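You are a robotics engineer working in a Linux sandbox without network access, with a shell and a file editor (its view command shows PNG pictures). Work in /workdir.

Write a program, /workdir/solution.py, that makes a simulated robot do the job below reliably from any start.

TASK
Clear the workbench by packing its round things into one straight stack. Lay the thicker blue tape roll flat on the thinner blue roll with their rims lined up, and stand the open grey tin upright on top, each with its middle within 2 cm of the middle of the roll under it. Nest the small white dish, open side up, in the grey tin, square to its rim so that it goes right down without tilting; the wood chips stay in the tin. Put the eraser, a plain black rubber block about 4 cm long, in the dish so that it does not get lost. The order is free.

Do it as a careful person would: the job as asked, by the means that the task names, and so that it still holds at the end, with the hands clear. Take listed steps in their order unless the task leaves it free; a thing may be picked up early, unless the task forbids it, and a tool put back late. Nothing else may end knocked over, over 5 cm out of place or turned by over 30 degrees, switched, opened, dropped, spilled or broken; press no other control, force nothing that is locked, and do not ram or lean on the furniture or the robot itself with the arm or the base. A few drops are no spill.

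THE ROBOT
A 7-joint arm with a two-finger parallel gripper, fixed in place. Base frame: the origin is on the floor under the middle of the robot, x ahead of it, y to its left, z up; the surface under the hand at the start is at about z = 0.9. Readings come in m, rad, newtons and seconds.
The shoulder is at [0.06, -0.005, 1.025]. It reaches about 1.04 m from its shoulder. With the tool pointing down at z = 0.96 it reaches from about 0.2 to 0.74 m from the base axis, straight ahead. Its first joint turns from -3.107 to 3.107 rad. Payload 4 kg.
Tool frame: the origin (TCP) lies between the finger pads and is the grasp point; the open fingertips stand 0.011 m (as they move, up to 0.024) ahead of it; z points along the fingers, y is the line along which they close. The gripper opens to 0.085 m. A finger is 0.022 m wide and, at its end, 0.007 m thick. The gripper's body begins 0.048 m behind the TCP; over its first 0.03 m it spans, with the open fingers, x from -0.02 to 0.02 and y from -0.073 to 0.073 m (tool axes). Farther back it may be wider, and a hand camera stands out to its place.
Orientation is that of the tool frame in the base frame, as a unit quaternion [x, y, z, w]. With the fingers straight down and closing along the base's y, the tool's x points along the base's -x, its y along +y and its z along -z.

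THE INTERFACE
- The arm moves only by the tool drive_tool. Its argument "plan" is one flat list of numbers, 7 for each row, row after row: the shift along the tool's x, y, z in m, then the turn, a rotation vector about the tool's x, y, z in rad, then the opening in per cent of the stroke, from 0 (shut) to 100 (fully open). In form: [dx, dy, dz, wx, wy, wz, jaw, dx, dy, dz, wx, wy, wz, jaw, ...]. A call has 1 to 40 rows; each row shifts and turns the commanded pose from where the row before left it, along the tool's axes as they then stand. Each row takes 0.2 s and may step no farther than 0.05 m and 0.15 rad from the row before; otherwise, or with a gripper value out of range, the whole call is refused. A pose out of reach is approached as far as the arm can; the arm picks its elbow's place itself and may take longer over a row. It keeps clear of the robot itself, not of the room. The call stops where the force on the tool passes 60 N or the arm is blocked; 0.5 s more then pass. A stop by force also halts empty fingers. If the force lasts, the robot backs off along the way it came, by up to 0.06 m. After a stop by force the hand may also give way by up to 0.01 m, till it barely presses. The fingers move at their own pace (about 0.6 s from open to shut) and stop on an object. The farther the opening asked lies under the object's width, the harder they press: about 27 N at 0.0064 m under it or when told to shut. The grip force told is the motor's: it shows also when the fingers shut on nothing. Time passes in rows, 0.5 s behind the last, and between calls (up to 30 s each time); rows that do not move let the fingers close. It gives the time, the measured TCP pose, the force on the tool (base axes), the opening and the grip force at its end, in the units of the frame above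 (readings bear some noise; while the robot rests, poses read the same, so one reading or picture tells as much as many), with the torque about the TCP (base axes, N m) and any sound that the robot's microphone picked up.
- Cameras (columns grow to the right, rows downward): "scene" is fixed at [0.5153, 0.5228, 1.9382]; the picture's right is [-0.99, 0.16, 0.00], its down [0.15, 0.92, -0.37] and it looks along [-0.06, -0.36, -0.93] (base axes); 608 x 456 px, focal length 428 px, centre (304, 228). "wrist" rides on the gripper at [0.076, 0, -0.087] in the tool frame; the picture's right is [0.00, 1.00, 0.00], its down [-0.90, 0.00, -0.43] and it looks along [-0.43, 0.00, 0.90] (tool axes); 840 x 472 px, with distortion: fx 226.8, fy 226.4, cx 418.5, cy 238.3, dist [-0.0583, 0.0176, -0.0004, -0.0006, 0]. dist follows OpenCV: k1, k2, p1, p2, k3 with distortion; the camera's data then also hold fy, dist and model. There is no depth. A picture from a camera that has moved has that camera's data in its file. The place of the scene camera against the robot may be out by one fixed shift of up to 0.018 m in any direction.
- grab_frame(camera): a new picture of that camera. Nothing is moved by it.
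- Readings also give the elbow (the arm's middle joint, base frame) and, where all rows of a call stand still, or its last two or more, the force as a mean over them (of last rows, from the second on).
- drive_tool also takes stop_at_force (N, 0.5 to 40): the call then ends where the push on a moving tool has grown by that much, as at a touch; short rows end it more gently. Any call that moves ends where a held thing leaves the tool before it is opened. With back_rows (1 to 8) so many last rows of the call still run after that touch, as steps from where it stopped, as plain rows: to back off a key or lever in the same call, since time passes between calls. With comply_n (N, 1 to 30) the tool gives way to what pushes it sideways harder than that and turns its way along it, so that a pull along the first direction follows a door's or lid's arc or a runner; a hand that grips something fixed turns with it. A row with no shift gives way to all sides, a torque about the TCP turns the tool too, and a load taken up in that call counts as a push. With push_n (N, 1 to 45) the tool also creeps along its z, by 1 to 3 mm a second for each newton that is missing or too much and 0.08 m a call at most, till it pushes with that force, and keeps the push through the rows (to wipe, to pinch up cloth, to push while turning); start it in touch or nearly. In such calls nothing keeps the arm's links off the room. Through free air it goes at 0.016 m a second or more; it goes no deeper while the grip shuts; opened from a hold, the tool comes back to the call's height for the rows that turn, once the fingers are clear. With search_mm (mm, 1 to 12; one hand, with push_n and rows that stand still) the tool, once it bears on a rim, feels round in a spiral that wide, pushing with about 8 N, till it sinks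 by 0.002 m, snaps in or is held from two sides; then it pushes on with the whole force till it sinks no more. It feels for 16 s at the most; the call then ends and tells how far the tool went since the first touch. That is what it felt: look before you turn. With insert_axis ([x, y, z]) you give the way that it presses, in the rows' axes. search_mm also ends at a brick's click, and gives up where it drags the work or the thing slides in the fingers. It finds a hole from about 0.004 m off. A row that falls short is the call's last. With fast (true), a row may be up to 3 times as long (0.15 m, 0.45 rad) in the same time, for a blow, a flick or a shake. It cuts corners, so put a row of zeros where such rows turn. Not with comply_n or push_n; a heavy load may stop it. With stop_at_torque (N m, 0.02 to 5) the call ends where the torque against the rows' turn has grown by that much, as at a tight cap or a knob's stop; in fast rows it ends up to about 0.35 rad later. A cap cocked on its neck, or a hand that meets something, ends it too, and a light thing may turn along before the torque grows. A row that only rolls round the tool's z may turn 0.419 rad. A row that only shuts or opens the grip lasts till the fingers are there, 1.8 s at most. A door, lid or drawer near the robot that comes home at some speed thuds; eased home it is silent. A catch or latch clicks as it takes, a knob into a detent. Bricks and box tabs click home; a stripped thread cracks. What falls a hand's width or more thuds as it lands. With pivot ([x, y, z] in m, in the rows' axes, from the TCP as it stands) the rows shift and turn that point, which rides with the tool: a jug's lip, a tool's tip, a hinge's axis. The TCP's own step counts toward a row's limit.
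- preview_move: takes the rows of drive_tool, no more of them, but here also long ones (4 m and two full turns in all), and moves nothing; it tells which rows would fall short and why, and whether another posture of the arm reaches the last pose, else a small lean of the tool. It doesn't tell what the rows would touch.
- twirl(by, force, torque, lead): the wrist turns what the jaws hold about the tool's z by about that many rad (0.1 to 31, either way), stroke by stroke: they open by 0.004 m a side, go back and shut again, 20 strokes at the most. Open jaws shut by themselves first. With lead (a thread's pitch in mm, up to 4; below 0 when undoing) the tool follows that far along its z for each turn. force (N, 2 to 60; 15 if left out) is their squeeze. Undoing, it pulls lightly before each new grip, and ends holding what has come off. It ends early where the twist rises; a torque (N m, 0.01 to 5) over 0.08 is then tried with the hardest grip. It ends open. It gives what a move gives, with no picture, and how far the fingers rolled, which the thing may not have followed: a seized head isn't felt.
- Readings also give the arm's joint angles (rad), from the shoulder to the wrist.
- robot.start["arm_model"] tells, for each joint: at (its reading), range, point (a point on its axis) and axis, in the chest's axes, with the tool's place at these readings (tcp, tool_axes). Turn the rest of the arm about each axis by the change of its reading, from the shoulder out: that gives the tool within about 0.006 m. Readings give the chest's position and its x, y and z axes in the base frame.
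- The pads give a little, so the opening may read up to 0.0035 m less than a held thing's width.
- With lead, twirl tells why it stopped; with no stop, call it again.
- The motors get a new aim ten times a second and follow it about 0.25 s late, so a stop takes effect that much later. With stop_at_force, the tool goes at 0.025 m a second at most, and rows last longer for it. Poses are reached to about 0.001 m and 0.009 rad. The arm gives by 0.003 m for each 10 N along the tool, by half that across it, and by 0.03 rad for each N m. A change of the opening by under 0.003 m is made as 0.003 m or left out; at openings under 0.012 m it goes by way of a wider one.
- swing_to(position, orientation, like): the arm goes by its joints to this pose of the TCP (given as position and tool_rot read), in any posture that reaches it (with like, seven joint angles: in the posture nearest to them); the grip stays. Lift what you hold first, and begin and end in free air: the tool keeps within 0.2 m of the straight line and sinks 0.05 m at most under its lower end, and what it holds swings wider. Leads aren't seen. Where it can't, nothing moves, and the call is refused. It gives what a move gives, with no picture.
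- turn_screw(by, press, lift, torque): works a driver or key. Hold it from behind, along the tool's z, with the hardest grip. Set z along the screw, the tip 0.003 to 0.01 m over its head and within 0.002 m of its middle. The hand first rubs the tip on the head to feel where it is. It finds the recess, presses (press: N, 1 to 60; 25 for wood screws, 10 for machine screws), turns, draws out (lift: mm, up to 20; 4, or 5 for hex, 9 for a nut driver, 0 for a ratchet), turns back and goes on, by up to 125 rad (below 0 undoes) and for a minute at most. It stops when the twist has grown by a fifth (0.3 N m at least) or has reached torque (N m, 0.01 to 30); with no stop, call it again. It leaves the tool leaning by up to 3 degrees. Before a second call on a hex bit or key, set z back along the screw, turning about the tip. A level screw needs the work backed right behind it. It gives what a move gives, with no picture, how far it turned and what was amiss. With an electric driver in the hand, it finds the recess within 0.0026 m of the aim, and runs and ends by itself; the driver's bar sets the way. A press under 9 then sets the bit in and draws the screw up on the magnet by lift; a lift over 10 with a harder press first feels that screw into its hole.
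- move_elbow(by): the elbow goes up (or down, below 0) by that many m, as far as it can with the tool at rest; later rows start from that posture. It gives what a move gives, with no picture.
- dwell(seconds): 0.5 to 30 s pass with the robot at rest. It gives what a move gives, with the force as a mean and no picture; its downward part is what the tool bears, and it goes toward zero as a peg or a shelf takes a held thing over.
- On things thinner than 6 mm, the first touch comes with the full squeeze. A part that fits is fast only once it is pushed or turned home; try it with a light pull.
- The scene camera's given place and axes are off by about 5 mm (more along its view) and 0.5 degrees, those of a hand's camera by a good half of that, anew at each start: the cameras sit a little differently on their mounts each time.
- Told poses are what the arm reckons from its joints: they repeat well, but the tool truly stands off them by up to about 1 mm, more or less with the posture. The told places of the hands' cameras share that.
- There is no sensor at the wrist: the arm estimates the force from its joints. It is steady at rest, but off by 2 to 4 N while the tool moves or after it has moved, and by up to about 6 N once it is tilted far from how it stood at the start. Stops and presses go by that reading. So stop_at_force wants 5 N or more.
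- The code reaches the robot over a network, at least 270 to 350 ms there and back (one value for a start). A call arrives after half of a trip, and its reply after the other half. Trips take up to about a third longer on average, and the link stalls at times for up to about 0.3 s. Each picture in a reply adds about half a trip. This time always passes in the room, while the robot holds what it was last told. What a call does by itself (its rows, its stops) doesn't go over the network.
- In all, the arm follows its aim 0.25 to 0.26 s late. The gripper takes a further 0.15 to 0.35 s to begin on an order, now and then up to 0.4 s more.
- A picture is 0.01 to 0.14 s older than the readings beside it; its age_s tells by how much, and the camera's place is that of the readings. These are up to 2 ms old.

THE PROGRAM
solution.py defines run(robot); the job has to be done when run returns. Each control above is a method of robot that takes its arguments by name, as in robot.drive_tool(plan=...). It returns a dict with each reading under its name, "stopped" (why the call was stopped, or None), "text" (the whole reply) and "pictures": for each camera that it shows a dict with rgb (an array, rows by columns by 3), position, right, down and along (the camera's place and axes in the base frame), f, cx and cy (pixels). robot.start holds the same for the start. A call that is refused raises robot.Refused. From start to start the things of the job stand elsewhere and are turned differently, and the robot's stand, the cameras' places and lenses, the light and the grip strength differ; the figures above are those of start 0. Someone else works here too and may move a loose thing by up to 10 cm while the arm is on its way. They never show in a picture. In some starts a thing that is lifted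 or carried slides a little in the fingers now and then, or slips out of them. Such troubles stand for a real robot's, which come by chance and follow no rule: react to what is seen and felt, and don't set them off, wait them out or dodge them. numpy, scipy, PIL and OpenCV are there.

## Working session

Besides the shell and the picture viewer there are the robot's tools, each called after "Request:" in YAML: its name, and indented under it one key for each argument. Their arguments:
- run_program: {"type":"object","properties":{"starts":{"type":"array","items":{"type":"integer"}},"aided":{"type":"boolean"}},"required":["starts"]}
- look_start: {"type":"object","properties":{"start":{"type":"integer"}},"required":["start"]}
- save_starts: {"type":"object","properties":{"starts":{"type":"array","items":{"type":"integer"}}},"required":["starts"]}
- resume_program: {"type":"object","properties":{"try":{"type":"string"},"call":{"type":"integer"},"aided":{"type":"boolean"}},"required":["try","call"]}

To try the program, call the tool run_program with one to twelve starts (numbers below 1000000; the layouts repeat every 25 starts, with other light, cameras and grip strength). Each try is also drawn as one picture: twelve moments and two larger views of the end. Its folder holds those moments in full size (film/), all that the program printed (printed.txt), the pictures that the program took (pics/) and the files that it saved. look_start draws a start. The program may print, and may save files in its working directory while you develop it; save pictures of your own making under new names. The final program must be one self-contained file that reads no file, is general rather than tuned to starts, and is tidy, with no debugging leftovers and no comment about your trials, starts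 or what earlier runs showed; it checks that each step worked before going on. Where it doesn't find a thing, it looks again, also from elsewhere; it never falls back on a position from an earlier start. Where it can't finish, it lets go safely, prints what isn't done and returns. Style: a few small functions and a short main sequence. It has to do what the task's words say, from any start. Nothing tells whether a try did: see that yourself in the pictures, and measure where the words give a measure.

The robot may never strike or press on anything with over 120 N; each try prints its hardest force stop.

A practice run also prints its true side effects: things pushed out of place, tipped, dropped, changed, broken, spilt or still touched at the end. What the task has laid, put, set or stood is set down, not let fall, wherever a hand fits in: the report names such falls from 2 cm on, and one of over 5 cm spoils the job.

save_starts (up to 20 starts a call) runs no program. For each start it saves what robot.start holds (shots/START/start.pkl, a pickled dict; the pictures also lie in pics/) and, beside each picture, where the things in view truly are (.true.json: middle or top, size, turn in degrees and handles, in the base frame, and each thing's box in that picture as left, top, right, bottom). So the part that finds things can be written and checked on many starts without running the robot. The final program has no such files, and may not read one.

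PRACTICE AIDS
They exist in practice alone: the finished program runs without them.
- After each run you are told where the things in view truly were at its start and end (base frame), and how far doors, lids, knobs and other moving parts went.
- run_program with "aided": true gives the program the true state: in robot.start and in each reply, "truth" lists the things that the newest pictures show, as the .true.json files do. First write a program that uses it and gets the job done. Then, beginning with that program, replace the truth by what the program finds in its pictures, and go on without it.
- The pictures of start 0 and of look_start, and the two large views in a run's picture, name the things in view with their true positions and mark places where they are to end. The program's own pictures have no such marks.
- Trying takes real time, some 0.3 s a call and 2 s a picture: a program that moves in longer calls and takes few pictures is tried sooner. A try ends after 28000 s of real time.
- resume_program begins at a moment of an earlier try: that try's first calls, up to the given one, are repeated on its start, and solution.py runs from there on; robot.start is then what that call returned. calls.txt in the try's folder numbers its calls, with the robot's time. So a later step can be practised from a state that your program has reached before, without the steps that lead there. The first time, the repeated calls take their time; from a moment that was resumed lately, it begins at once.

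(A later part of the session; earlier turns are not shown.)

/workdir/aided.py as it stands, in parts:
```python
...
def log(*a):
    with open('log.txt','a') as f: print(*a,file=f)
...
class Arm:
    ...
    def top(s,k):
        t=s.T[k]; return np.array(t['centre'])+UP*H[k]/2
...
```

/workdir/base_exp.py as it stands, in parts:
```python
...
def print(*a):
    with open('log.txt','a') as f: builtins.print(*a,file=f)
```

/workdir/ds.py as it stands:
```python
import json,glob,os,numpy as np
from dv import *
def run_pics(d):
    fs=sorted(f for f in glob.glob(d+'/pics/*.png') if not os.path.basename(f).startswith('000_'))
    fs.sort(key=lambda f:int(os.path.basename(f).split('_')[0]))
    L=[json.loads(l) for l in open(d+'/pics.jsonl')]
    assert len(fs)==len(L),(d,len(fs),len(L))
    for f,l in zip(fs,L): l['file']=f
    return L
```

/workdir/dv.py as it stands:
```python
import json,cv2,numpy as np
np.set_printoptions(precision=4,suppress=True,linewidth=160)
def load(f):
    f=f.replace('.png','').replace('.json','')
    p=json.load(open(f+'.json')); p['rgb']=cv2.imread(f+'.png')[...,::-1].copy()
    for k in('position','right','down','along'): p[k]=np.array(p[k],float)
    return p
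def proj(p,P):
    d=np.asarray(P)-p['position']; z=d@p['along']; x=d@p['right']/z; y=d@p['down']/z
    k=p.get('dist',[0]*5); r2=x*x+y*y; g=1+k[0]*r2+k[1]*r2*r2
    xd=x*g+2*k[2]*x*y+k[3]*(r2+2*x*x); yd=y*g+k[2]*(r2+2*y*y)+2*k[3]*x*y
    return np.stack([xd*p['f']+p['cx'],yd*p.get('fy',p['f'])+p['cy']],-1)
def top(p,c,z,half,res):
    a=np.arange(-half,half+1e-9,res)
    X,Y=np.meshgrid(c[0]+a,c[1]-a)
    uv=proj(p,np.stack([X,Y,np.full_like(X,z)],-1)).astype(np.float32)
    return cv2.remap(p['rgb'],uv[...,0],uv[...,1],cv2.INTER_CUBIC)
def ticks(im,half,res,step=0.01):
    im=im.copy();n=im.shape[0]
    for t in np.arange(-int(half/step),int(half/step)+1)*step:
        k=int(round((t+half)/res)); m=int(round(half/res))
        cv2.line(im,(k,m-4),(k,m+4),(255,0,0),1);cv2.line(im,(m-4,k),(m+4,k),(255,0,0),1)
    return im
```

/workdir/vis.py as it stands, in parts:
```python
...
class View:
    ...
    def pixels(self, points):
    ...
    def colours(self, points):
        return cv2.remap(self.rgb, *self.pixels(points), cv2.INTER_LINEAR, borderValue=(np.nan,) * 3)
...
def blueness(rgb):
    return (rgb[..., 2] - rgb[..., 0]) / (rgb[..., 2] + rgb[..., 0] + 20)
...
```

```bash
cd /workdir && cat > z2.py <<'E'
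from ds import *
rows=[[],[],[],[]]
for d in ['009_start24','010_start3','010_start7','010_start11','010_start12','010_start18']:
    L={(l['tag'],l['cam']):l for l in run_pics('runs/'+d)}
    for i,(tag,cam) in enumerate((('survey','scene'),('far_eraser','wrist'),('sight_eraser','wrist'),('over_eraser','wrist'))):
        l=L[tag,cam]; p=load(l['file']); c=np.array(l['truth']['eraser']['centre'])
        im=top(p,c,c[2]+0.006,0.06,0.0004)
        rows[i].append((255*(im/255.)**0.7).astype(np.uint8))
cv2.imwrite('v/m.png',np.vstack([np.hstack(r) for r in rows])[...,::-1])
E
python3 z2.py; grep -nE "CARRY|^set|^over|^down|^open|^shut" runs/010_start18/log.txt | cut -c1-250 | head -14
```

```text
16:down t 51.0 at [0.6274 0.4986 0.9341] err [ 0.2 -0.3 -0.1] [-0.    -0.004 -0.   ] F [-0.1, 2.1, 2.9] w 0.036 g 0.0 j [-2.2 -1.1 -2.3  0.7 -0.8  1.3  1.3]  []
17:shut t 53.0 at [0.6272 0.4986 0.9356] err [-0.  -0.3  1.4] [-0.    -0.001 -0.   ] F [-1.3, 1.4, 3.2] w 0.0196 g 26.9 j [-2.2 -1.1 -2.3  0.7 -0.8  1.3  1.3]  []
19:    CARRY eraser tool tilt 0
24:over t 64.4 at [ 0.3714 -0.0317  1.0395] err [-0.4  0.1  0.3] [0.    0.004 0.002] F [-0.5, 1.1, 2.2] w 0.0192 g 26.5 j [-2.  -0.3 -1.5  1.8 -0.3  1.3  0.5]  []
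28:set t 70.8 at [ 0.3727 -0.0316  0.9354] err [-0.1  0.2  1.2] [0.    0.006 0.002] F [-0.4, 2.1, 6.4] w 0.0192 g 25.5 j [-2.3 -0.4 -1.8  2.1 -0.5  1.1  0.7]  []
31:open t 72.7 at [ 0.3729 -0.0315  0.9343] err [0.1 0.3 0.1] [0.    0.006 0.002] F [0.1, 1.2, 2.4] w 0.0269 g 0.0 j [-2.3 -0.4 -1.8  2.1 -0.5  1.1  0.7]  []
37:down t 81.4 at [ 0.3743 -0.0307  0.9402] err [0.3 0.3 0.2] [-0.002  0.002  0.002] F [-1.4, -0.5, 3.8] w 0.0852 g 0.1 j [-2.2 -0.5 -1.7  2.  -0.5  1.1  0.7]  []
38:shut t 83.0 at [ 0.3743 -0.0307  0.9405] err [0.3 0.3 0.5] [0.    0.004 0.002] F [0.0, -0.2, 4.3] w 0.0736 g 35.4 j [-2.2 -0.5 -1.7  2.  -0.5  1.1  0.7]  []
40:    CARRY dish tool tilt 0
45:over t 90.2 at [ 0.5721 -0.2217  1.0161] err [-14.7   7.3   0.6] [-0.006  0.001 -0.002] F [-3.2, -1.5, 0.6] w 0.0733 g 34.8 j [-3.1 -1.  -1.6  1.1 -1.1  1.8  0.6]  [('out of reach, approached as far as the arm can', 'row 6 (row 6: joint 1 at its e
48:set t 93.8 at [ 0.5767 -0.2231  1.0008] err [-9.4  5.6 40.2] [-0.005  0.003  0.   ] F [0.3, -0.6, 1.7] w 0.0733 g 34.9 j [-3.1 -1.  -1.6  1.1 -1.1  1.8  0.6] stopped in row 8: the force on the tool changed by as much as was aske []
51:open t 95.5 at [ 0.5767 -0.2232  1.0006] err [ 0.  -0.1 -0.2] [-0.005  0.003  0.   ] F [0.4, -0.5, 2.5] w 0.0852 g 0.1 j [-3.1 -1.  -1.6  1.1 -1.1  1.8  0.6]  []
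63:down t 118.8 at [0.616  0.1828 1.0012] err [ 0.4  1.3 -0. ] [-0.009 -0.001 -0.008] F [-0.2, -0.2, 2.4] w 0.0452 g 0.0 j [-2.3 -1.  -1.6  1.1 -1.1  1.7  0.7]  []
64:shut t 120.7 at [0.6162 0.1822 1.0021] err [0.6 0.7 0.9] [-0.009  0.    -0.008] F [-0.7, -1.1, 3.0] w 0.0156 g 34.4 j [-2.3 -1.  -1.6  1.1 -1.1  1.7  0.7]  []
```

View /workdir/v/m.png

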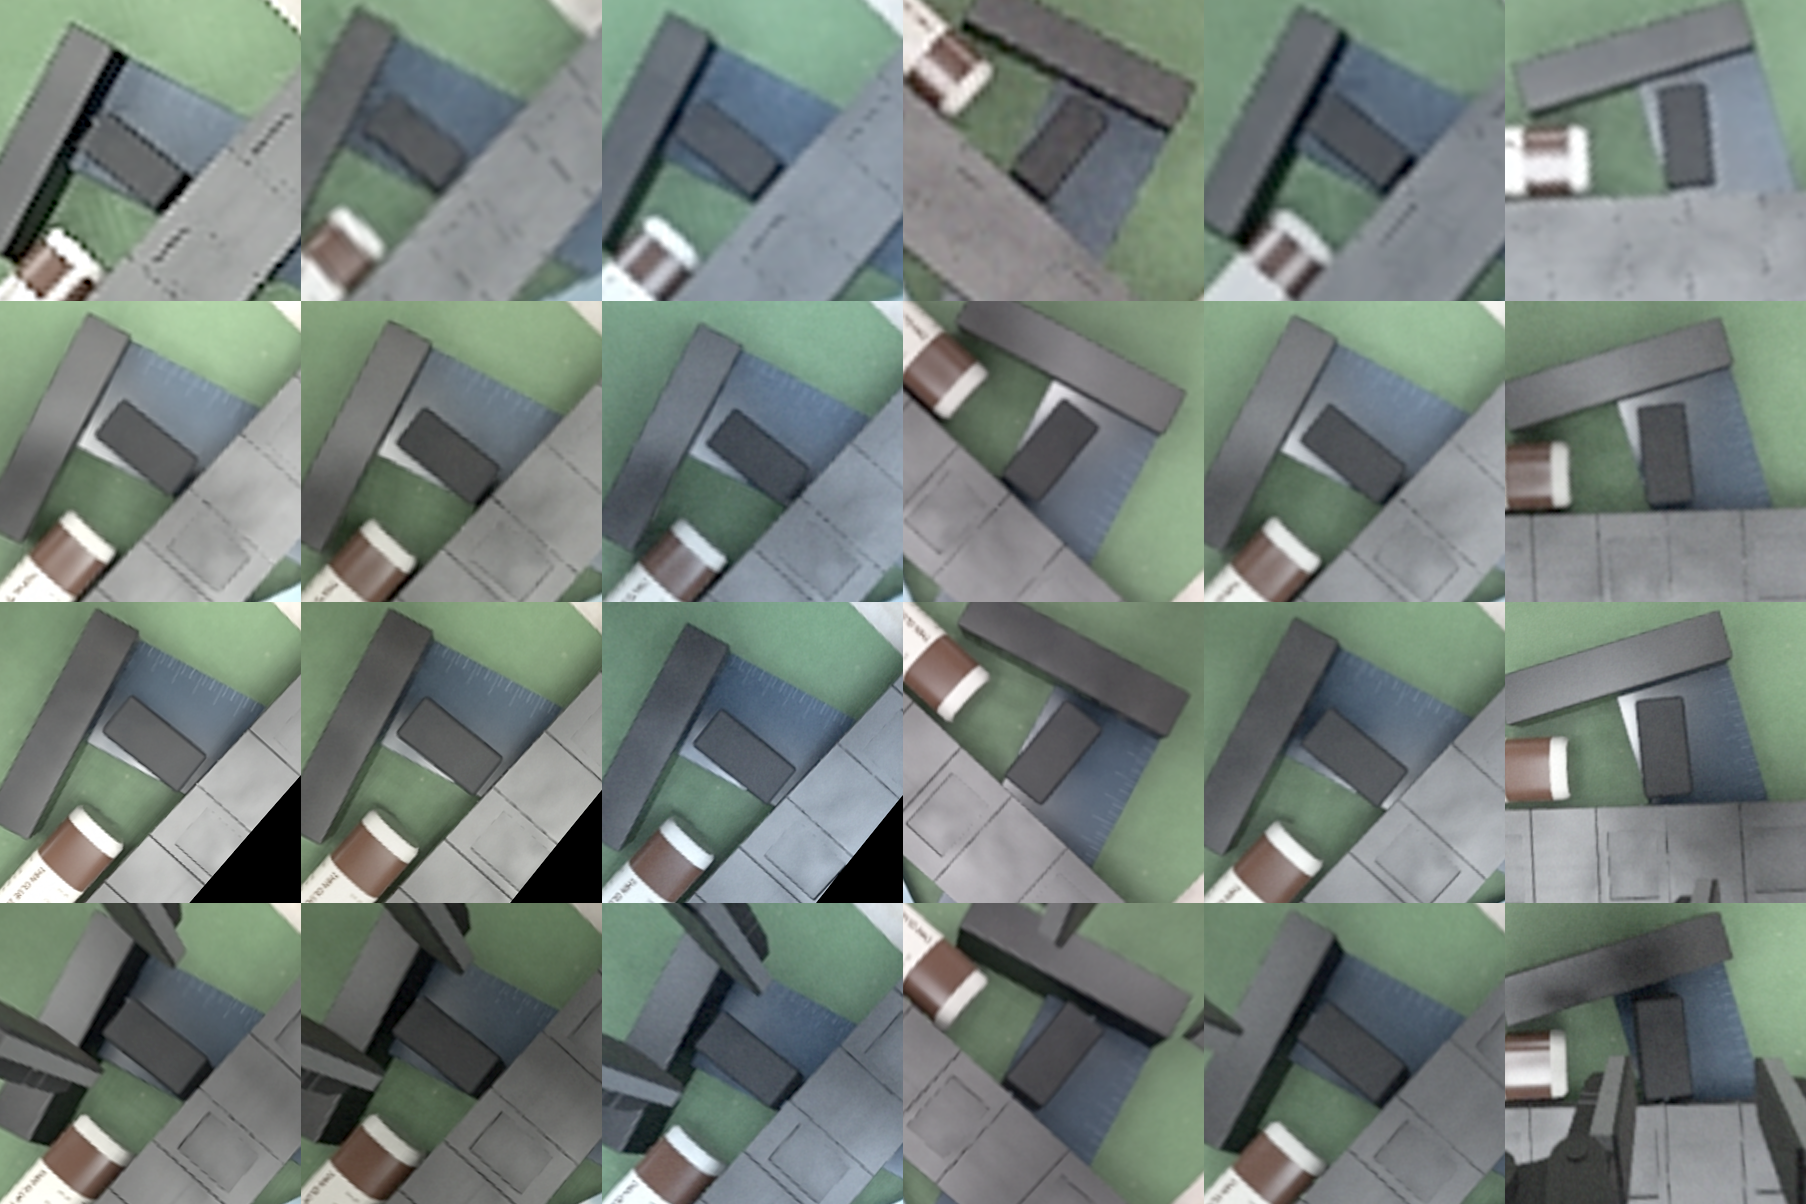

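```bash
cd /workdir && python3 - <<'E'
import pickle,json,glob,numpy as np
for i in range(0,40,1):
    s=pickle.load(open(f'shots/{i}/start.pkl','rb'))
    if i<26: print(i,np.round(s['joint angles'],1),'az %.2f'%np.arctan2(s['position'][1],s['position'][0]-.06),np.round(s['elbow'],2))
print([ (j['range']) for j in s['arm_model']['joints']] if 'joints' in s['arm_model'] else s['arm_model'])
N={}
for f in glob.glob('shots/*/pics/*.true.json'):
    for t in json.load(open(f))['things']:
        N.setdefault(t['name'],t.get('foot_top_z',t.get('centre',t.get('top'))))
print(N)
E
head -3 runs/010_start18/log.txt | cut -c1-200; cat runs/010_start18/calls.txt | head -5 | cut -c1-200
```

```text
0 [ 0.   0.2 -0.5  1.4  0.1  1.6  2.6] az 0.42 [ 0.13 -0.    1.44]
1 [-0.   0.   0.3  1.4 -0.   1.8 -2.8] az -0.32 [ 0.07 -0.01  1.45]
2 [ 1.1  0.1 -0.   1.4  0.   1.6  2.1] az 1.09 [0.08 0.02 1.44]
3 [0.9 0.1 0.  1.2 0.  1.8 2.2] az 0.92 [0.08 0.02 1.44]
4 [ 0.   0.   0.3  1.3 -0.   1.8 -2.9] az -0.25 [ 0.07 -0.01  1.44]
5 [ 1.1  0.4  2.   1.5 -0.4  1.8 -2.3] az -0.22 [0.16 0.15 1.4 ]
6 [ 0.3  0.  -0.2  1.5  0.   1.6  2.6] az 0.51 [ 0.07 -0.    1.45]
7 [1.3 0.1 0.  1.4 0.  1.6 1.8] az 1.31 [0.08 0.04 1.44]
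8 [0.8 0.2 0.  1.2 0.  1.7 2.4] az 0.77 [0.14 0.07 1.43]
9 [ 1.1  0.1 -0.   1.4  0.   1.6  2.1] az 1.07 [0.08 0.02 1.44]
10 [ 0.9  0.1  0.   1.1 -0.   1.9  2.3] az 0.83 [0.09 0.03 1.44]
11 [-0.5  0.1  0.5  1.4 -0.   1.7 -2.2] az -0.95 [ 0.08 -0.02  1.44]
12 [-2.3 -0.5 -1.2  1.4 -0.5  1.9 -2.2] az -0.21 [0.19 0.17 1.39]
13 [ 0.8  0.2  0.   1.3 -0.   1.7  2.4] az 0.75 [0.13 0.06 1.43]
14 [ 0.7  0.3 -0.   1.1  0.   1.8  2.4] az 0.69 [0.15 0.06 1.43]
15 [-0.2  0.   0.2  1.4 -0.   1.7 -2.8] az -0.38 [ 0.07 -0.01  1.45]
16 [ 1.1  0.1  0.1  1.3 -0.   1.8  2.1] az 1.06 [0.08 0.03 1.44]
17 [0.6 0.  0.  1.3 0.  1.8 2.6] az 0.58 [0.08 0.   1.45]
18 [-2.1 -0.5 -1.3  1.5 -0.4  1.8 -2.4] az -0.10 [0.14 0.17 1.4 ]
19 [ 1.2  0.1  0.   1.2 -0.   1.8  2. ] az 1.12 [0.08 0.04 1.44]
20 [ 0.4  0.  -0.2  1.5  0.   1.6  2.5] az 0.59 [ 0.07 -0.    1.44]
21 [ 1.8 -0.4  1.3  1.3  0.4  1.9  2.7] az -0.10 [ 0.11 -0.16  1.41]
22 [ 0.7  0.2 -0.   1.1  0.   1.8  2.5] az 0.68 [0.14 0.06 1.43]
23 [-0.2  0.2  0.4  1.2 -0.1  1.7 -2.5] az -0.51 [ 0.16 -0.03  1.43]
24 [ 1.9 -0.4  1.3  1.5  0.4  1.7  2.6] az 0.06 [ 0.12 -0.16  1.41]
25 [ 2.1 -0.4  1.3  1.3  0.4  1.9  2.4] az 0.22 [ 0.14 -0.12  1.42]
{'at': [-0.00593, 0.02164, 0.3166, 1.32523, -0.00297, 1.79507, -2.81207], 'range': [[-3.05433, 3.05433], [-2.19911, 2.19911], [-3.05433, 3.05433], [0.03491, 2.53073], [-3.05433, 3.05433], [-2.04204, 2.04204], [-3.05433, 3.05433]], 'point': [[0.06, 0.0, -0.1284], [0.06, -0.0054, 0.0], [0.0645, -0.0118, 0.2103], [0.0711, -0.0058, 0.4206], [0.2659, -0.0638, 0.4671], [0.3639, -0.0962, 0.4907], [0.3639, -0.0967, 0.3232]], 'axis': [[0.0, 0.0, 1.0], [0.0058, 1.0, 0.0], [-0.0217, 0.0001, -0.9998], [0.3168, 0.9485, -0.0067], [-0.9251, 0.3074, -0.223], [0.3162, 0.9487, -0.0038], [0.0006, 0.0039, 1.0]], 'slides': [False, False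, False, False, False, False, False], 'tcp': [0.3638, -0.0972, 0.1812], 'tool_axes': [[-1.0, -0.0077, 0.0006], [-0.0077, 1.0, -0.0039], [-0.0006, -0.0039, -1.0]]}
{'blue masking tape roll': [0.946, 0.995], 'masking tape': [0.9, 0.925], 'scrap tin': [0.9, 0.96], 'white oil dish': [0.9, 0.937], 'black eraser': [0.908, 0.92], 'mahogany offcut': [0.902, 0.963], 'blue pencil': [0.902, 0.91], 'fret spacing card': [0.902, 0.903], 'inner handscrew handle': [0.345, 0.425, 0.927], 'wooden handscrew clamp': [0.902, 0.947], 'spiral notepad': [0.902, 0.908], 'handscrew jaw': [0.455, 0.421, 0.925], 'loose ebony fretboard': [0.902, 0.923], 'outer handscrew handle': [0.518, 0.369, 0.926], 'green bench mat': [0.9, 0.902], 'small glue bottle': [0.902, 0.92], 'wood chip': [0.904, 0.913], 'blue bar clamp pad': [0.521, -0.11, 0.747], 'blue bar clamp handle': [0.588, -0.177, 0.747], 'blue bar clamp jaw': [0.548, -0.137, 0.734], 'guitar neck': [0.95, 1.001], 'blue bar clamp': [0.704, 0.765], 'steel hook rule': [0.902, 0.911], 'try square': [0.902, 0.92]}
 t 11.3 at [ 0.5044 -0.2305  1.1197] err [ 0.3 -0.7 -0.3] [ 0.003 -0.003  0.001] F [-0.9, 1.4, 1.9] w 0.0852 g 0.1 j [-1.3  0.3 -1.1  1.5  0.4  1.  -0.3]  []
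 t 15.8 at [0.4356 0.3308 1.1198] err [ 0.5  0.2 -0.2] [-0.009  0.001 -0.   ] F [-1.6, 0.5, 0.8] w 0.0852 g 0.0 j [-1.5 -0.4 -1.8  1.5 -0.6  1.1  0.5]  []
 t 18.7 at [0.5722 0.2101 1.0696] err [ 0.5  0.1 -0.4] [-0.001 -0.003 -0.005] F [-1.7, 2.6, 0.1] w 0.0852 g 0.1 j [-2.  -0.5 -1.9  1.5 -0.8  1.1  0.6]  []
1 8.4 s swing_to
2 8.8 s grab_frame
3 11.3 s drive_tool
4 11.6 s grab_frame
5 15.8 s drive_tool
```

```bash
cd /workdir && cat > det.py <<'E'
from vis import *
from scipy.ndimage import maximum_filter
from collections import namedtuple
TABLE=0.9
def circle(radius,n=48):
    normals=np.exp(2j*np.pi*(np.arange(n)+.5)/n)
    return radius*normals,normals
def rectangle(yaw,L=0.038,W=0.019):
    t=np.linspace(-0.8,0.8,8); one=np.ones(8)
    pts=np.concatenate([L/2*one+1j*W/2*t, L/2*t+1j*W/2, -L/2*one+1j*W/2*t, L/2*t-1j*W/2])
    return pts*np.exp(1j*yaw), np.repeat([1,1j,-1,-1j],8)*np.exp(1j*yaw)
class Plan:
    def __init__(s,view,centre,half,cell):
        ticks=np.arange(-half,half+cell/2,cell)
        x,y=np.meshgrid(ticks,ticks); s.cell=cell
        s.grid=centre+np.dstack([x,y,0*x])
        s.rgb=view.colours(s.grid)
        tone=cv2.GaussianBlur(np.log(s.rgb+15),(0,0),0.7)
        dy,dx=np.gradient(tone,axis=(0,1))
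        slope=dx+1j*dy
        slope=slope+2*(slope-slope.mean(2,keepdims=True))
        s.lines=np.nan_to_num((slope**2).sum(2)/((abs(slope)**2).sum(2)+3*0.02**2)).astype(np.complex64)
        s.blue=(blueness(s.rgb)>0.25).astype(np.float32)
        s.light=np.nan_to_num(s.rgb.mean(2)/np.percentile(view.rgb,90))
    def mean(s,image,points,weights=1):
        cols,rows=np.round([points.real/s.cell,points.imag/s.cell]).astype(int)
        pad=max(abs(cols).max(),abs(rows).max()); n=len(image); image=np.pad(image,pad)
        return sum(w*image[pad+r:pad+r+n,pad+c:pad+c+n] for r,c,w in np.broadcast(rows,cols,weights)).real/len(points)
    def outline(s,points,normals):
        sides=[s.mean(s.lines,p,(n.conj()**2).astype(np.complex64)) for p,n in zip(np.split(points,4),np.split(normals,4))]
        return (np.mean(sides,0)+np.min(sides,0))/2
def roll_score(plan,r):
    return plan.outline(*circle(r))*(plan.mean(plan.blue,circle(r+0.006)[0])-plan.mean(plan.blue,circle(r-0.008)[0])>0.5)
def cup_score(plan,r):
    ring=lambda k:circle(k*r,24)[0]
    return plan.outline(*circle(r))*(plan.mean(plan.blue,np.r_[ring(1.2),ring(0.8)])<0.25)*(plan.mean(plan.light,ring(0.8))>0.3)
def eraser_score(plan,yaw):
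    pts,n=rectangle(yaw)
    return plan.outline(pts,n)*(plan.mean((plan.light>0.4).astype(np.float32),pts*0.7)<0.1)
def peaks(plan,score,least=0.15):
    best=(score==maximum_filter(score,int(0.03/plan.cell)))&(score>least)
    return [(score[i,j],plan.grid[i,j]) for i,j in np.argwhere(best)]
def cands(view,k,centre,half,cell):
    out=[]
    for z in {'thin':[.925],'thick':np.arange(.948,1.01,.012),'tin':[.96],'dish':[.937],'eraser':[.918]}[k]:
        plan=Plan(view,np.r_[centre[:2],z],half,cell)
        if k=='eraser': sc=np.max([eraser_score(plan,y) for y in np.arange(0,np.pi,np.pi/18)],0)
        elif k in('thin','thick'): sc=roll_score(plan,{'thin':.0415,'thick':.0391}[k])
        else: sc=cup_score(plan,{'tin':.0395,'dish':.0368}[k])
        out+=peaks(plan,sc)
    out.sort(key=lambda c:-c[0]); keep=[]
    for s,p in out:
        if all(np.linalg.norm((p-q)[:2])>0.04 for _,q in keep) and .3<np.hypot(*p[:2])<1.0: keep.append((s,p))
    return keep
E
cat > t2.py <<'E'
from ds import *
from det import *
import time,sys
NAMES={'thick':'blue masking tape roll','thin':'masking tape','tin':'scrap tin','dish':'white oil dish','eraser':'black eraser'}
for i in range(int(sys.argv[1]),int(sys.argv[2])):
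    f=f'shots/{i}/pics/000_scene'; v=View(load(f)); T={t['name']:t for t in json.load(open(f+'.true.json'))['things']}
    o=[]; t0=time.time()
    for k,n in NAMES.items():
        C=cands(v,k,np.array([0.45,0.]),0.85,0.0025)
        if n not in T: o.append(k+' hidden'); continue
        c=np.array(T[n]['centre']); d=[np.linalg.norm((p-c)[:2]) for s,p in C]
        j=next((j for j,x in enumerate(d) if x<0.04),None)
        oth=max([s for jj,(s,p) in enumerate(C) if jj!=j]+[0])
        o.append('%s #%s %.2f/%.2f'%(k,j,C[j][0] if j is not None else 0,oth))
    print(i,' | '.join(o),'%.1fs'%(time.time()-t0),flush=True)
E
python3 t2.py 0 20 > v/a.txt 2>&1 & python3 t2.py 20 40 > v/b.txt 2>&1; wait; cat v/a.txt v/b.txt
```

```text
/workdir/det.py:22: RuntimeWarning: invalid value encountered in divide
  s.lines=np.nan_to_num((slope**2).sum(2)/((abs(slope)**2).sum(2)+3*0.02**2)).astype(np.complex64)
0 thick #1 0.99/0.99 | thin #0 0.99/0.98 | tin #0 0.78/0.74 | dish #0 0.88/0.72 | eraser #0 0.73/0.45 2.3s
1 thick #0 0.99/0.99 | thin #0 0.99/0.99 | tin #0 0.82/0.75 | dish #0 0.86/0.76 | eraser #0 0.54/0.53 1.8s
2 thick #1 0.99/0.99 | thin #0 0.99/0.98 | tin #None 0.00/0.89 | dish #0 0.83/0.81 | eraser #1 0.45/0.47 1.7s
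3 thick #1 0.99/0.99 | thin #0 0.99/0.99 | tin #2 0.68/0.95 | dish #0 0.78/0.75 | eraser #0 0.50/0.41 1.8s
4 thick #1 0.99/0.99 | thin #0 0.99/0.98 | tin #1 0.82/0.83 | dish #1 0.86/0.90 | eraser #1 0.70/0.78 1.8s
5 thick #1 0.99/0.99 | thin #0 0.99/0.99 | tin #0 0.89/0.81 | dish #0 0.89/0.87 | eraser #2 0.61/0.65 1.7s
6 thick #1 0.99/0.99 | thin #0 0.99/0.98 | tin #2 0.60/0.82 | dish #0 0.81/0.75 | eraser #0 0.68/0.51 1.9s
7 thick #1 0.99/0.99 | thin #0 0.99/0.97 | tin #0 0.93/0.88 | dish #1 0.88/0.90 | eraser #0 0.69/0.54 1.9s
8 thick #1 0.99/0.99 | thin #0 0.99/0.98 | tin #2 0.70/0.87 | dish #0 0.84/0.75 | eraser #0 0.60/0.49 1.9s
9 thick #1 0.99/0.99 | thin #0 0.99/0.98 | tin #1 0.79/0.80 | dish #0 0.85/0.69 | eraser #0 0.48/0.43 1.9s
10 thick #1 0.99/0.99 | thin #0 0.99/0.99 | tin #1 0.84/0.88 | dish #0 0.91/0.82 | eraser #3 0.54/0.79 1.9s
11 thick #1 0.99/0.99 | thin #0 0.99/0.98 | tin #2 0.71/0.91 | dish #1 0.84/0.95 | eraser #0 0.58/0.52 1.9s
12 thick #1 0.99/0.99 | thin #0 0.99/0.98 | tin #0 0.88/0.77 | dish #1 0.84/0.88 | eraser #1 0.68/0.79 1.9s
13 thick #1 0.98/0.99 | thin #0 0.99/0.98 | tin #1 0.79/0.82 | dish #0 0.83/0.78 | eraser #0 0.66/0.47 1.9s
14 thick #1 0.99/0.99 | thin #0 0.99/0.98 | tin #0 0.93/0.82 | dish #1 0.83/0.97 | eraser #0 0.72/0.54 1.8s
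15 thick #1 0.99/0.99 | thin #0 0.99/0.99 | tin #0 0.95/0.72 | dish #1 0.83/0.95 | eraser #0 0.71/0.55 1.9s
16 thick #1 0.99/0.99 | thin #0 0.99/0.99 | tin #0 0.90/0.82 | dish #0 0.90/0.89 | eraser #1 0.68/0.68 1.7s
17 thick #1 0.99/0.99 | thin #0 0.99/0.98 | tin #2 0.74/0.81 | dish #0 0.86/0.68 | eraser #0 0.69/0.40 1.8s
18 thick #1 0.99/0.99 | thin #0 0.99/0.98 | tin #2 0.77/0.84 | dish #0 0.84/0.81 | eraser #0 0.68/0.46 2.0s
19 thick #1 0.99/0.99 | thin #0 0.99/0.97 | tin #2 0.75/0.85 | dish #0 0.91/0.86 | eraser #0 0.73/0.49 1.9s
/workdir/det.py:22: RuntimeWarning: invalid value encountered in divide
  s.lines=np.nan_to_num((slope**2).sum(2)/((abs(slope)**2).sum(2)+3*0.02**2)).astype(np.complex64)
20 thick #1 0.99/0.99 | thin #0 0.99/0.99 | tin #0 0.85/0.78 | dish #0 0.86/0.83 | eraser #0 0.75/0.50 2.0s
21 thick #1 0.99/0.99 | thin #0 0.99/0.98 | tin #2 0.72/0.86 | dish #0 0.86/0.85 | eraser #0 0.71/0.47 1.8s
22 thick #1 0.99/0.99 | thin #0 0.99/0.98 | tin #2 0.69/0.89 | dish #0 0.85/0.70 | eraser #0 0.52/0.43 1.8s
23 thick #1 0.99/0.99 | thin #0 0.99/0.99 | tin #0 0.89/0.74 | dish #0 0.88/0.78 | eraser #0 0.67/0.55 1.7s
24 thick #1 0.99/0.99 | thin #0 0.99/0.98 | tin #1 0.78/0.80 | dish #0 0.88/0.78 | eraser #0 0.75/0.55 1.9s
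25 thick #0 0.99/0.99 | thin #0 0.99/0.99 | tin #0 0.95/0.74 | dish #0 0.91/0.87 | eraser #0 0.74/0.52 2.1s
26 thick #1 0.99/0.99 | thin #0 0.99/0.99 | tin #0 0.88/0.80 | dish #1 0.81/0.84 | eraser #0 0.63/0.44 2.1s
27 thick #1 0.99/0.99 | thin #0 0.99/0.99 | tin #2 0.55/0.88 | dish #1 0.82/0.91 | eraser #0 0.55/0.52 2.0s
28 thick #1 0.98/0.99 | thin #0 0.99/0.98 | tin #2 0.76/0.95 | dish #1 0.82/0.96 | eraser #0 0.56/0.41 1.9s
29 thick #1 0.98/0.99 | thin #None 0.00/0.98 | tin #2 0.72/0.98 | dish #1 0.83/0.95 | eraser #0 0.53/0.40 2.0s
30 thick #1 0.99/0.99 | thin #0 0.99/0.99 | tin #0 0.88/0.79 | dish #0 0.88/0.87 | eraser #0 0.66/0.50 1.9s
31 thick #1 0.99/0.99 | thin #0 0.99/0.99 | tin #0 0.89/0.83 | dish #1 0.84/0.87 | eraser #0 0.82/0.62 1.9s
32 thick #1 0.99/0.99 | thin #0 0.99/0.98 | tin #0 0.79/0.78 | dish #0 0.88/0.79 | eraser #0 0.69/0.56 1.9s
33 thick #1 0.99/0.99 | thin #0 0.99/0.99 | tin #0 0.93/0.73 | dish #1 0.84/0.98 | eraser #0 0.66/0.63 1.9s
34 thick #1 0.99/0.99 | thin #0 0.99/0.98 | tin #0 0.89/0.85 | dish #0 0.89/0.87 | eraser #0 0.84/0.61 1.8s
35 thick #1 0.99/0.99 | thin #0 0.99/0.99 | tin #0 0.84/0.75 | dish #0 0.89/0.86 | eraser #0 0.63/0.55 1.9s
36 thick #1 0.99/0.99 | thin #0 0.99/0.99 | tin #1 0.72/0.78 | dish #0 0.86/0.77 | eraser #0 0.64/0.53 2.3s
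37 thick #1 0.98/0.99 | thin #0 0.99/0.98 | tin #2 0.62/0.88 | dish #0 0.80/0.68 | eraser #2 0.51/0.66 1.9s
38 thick #1 0.99/0.99 | thin #0 0.99/0.98 | tin #1 0.69/0.84 | dish #1 0.84/0.88 | eraser #2 0.55/0.71 2.0s
39 thick #1 0.99/0.99 | thin #0 0.99/0.98 | tin #0 0.88/0.84 | dish #0 0.89/0.81 | eraser #0 0.67/0.53 1.9s
```

```bash
cd /workdir && cat > t3.py <<'E'
from ds import *
from det import *
np.seterr(all='ignore')
ims=[]
for i in (2,3,4,5,10,11,12,29,37,38,27,8):
    f=f'shots/{i}/pics/000_scene'; p=load(f); v=View(p); im=p['rgb'].copy()
    for k,col in (('tin',(255,0,0)),('dish',(0,255,255)),('eraser',(255,255,0))):
        for j,(s,c) in enumerate(cands(v,k,np.array([0.45,0.]),0.85,0.0025)[:4]):
            u,w=v.pixels(c); cv2.circle(im,(int(u),int(w)),{'tin':24,'dish':20,'eraser':12}[k],col,1); cv2.putText(im,'%d'%(s*100),(int(u)+{'tin':24,'dish':-42,'eraser':12}[k],int(w)),0,0.45,col,1)
    ims.append(im)
cv2.imwrite('v/m.png',np.vstack([np.hstack(ims[i:i+3]) for i in (0,3,6,9)])[...,::-1])
E
python3 t3.py
```

```text
(no output)
```

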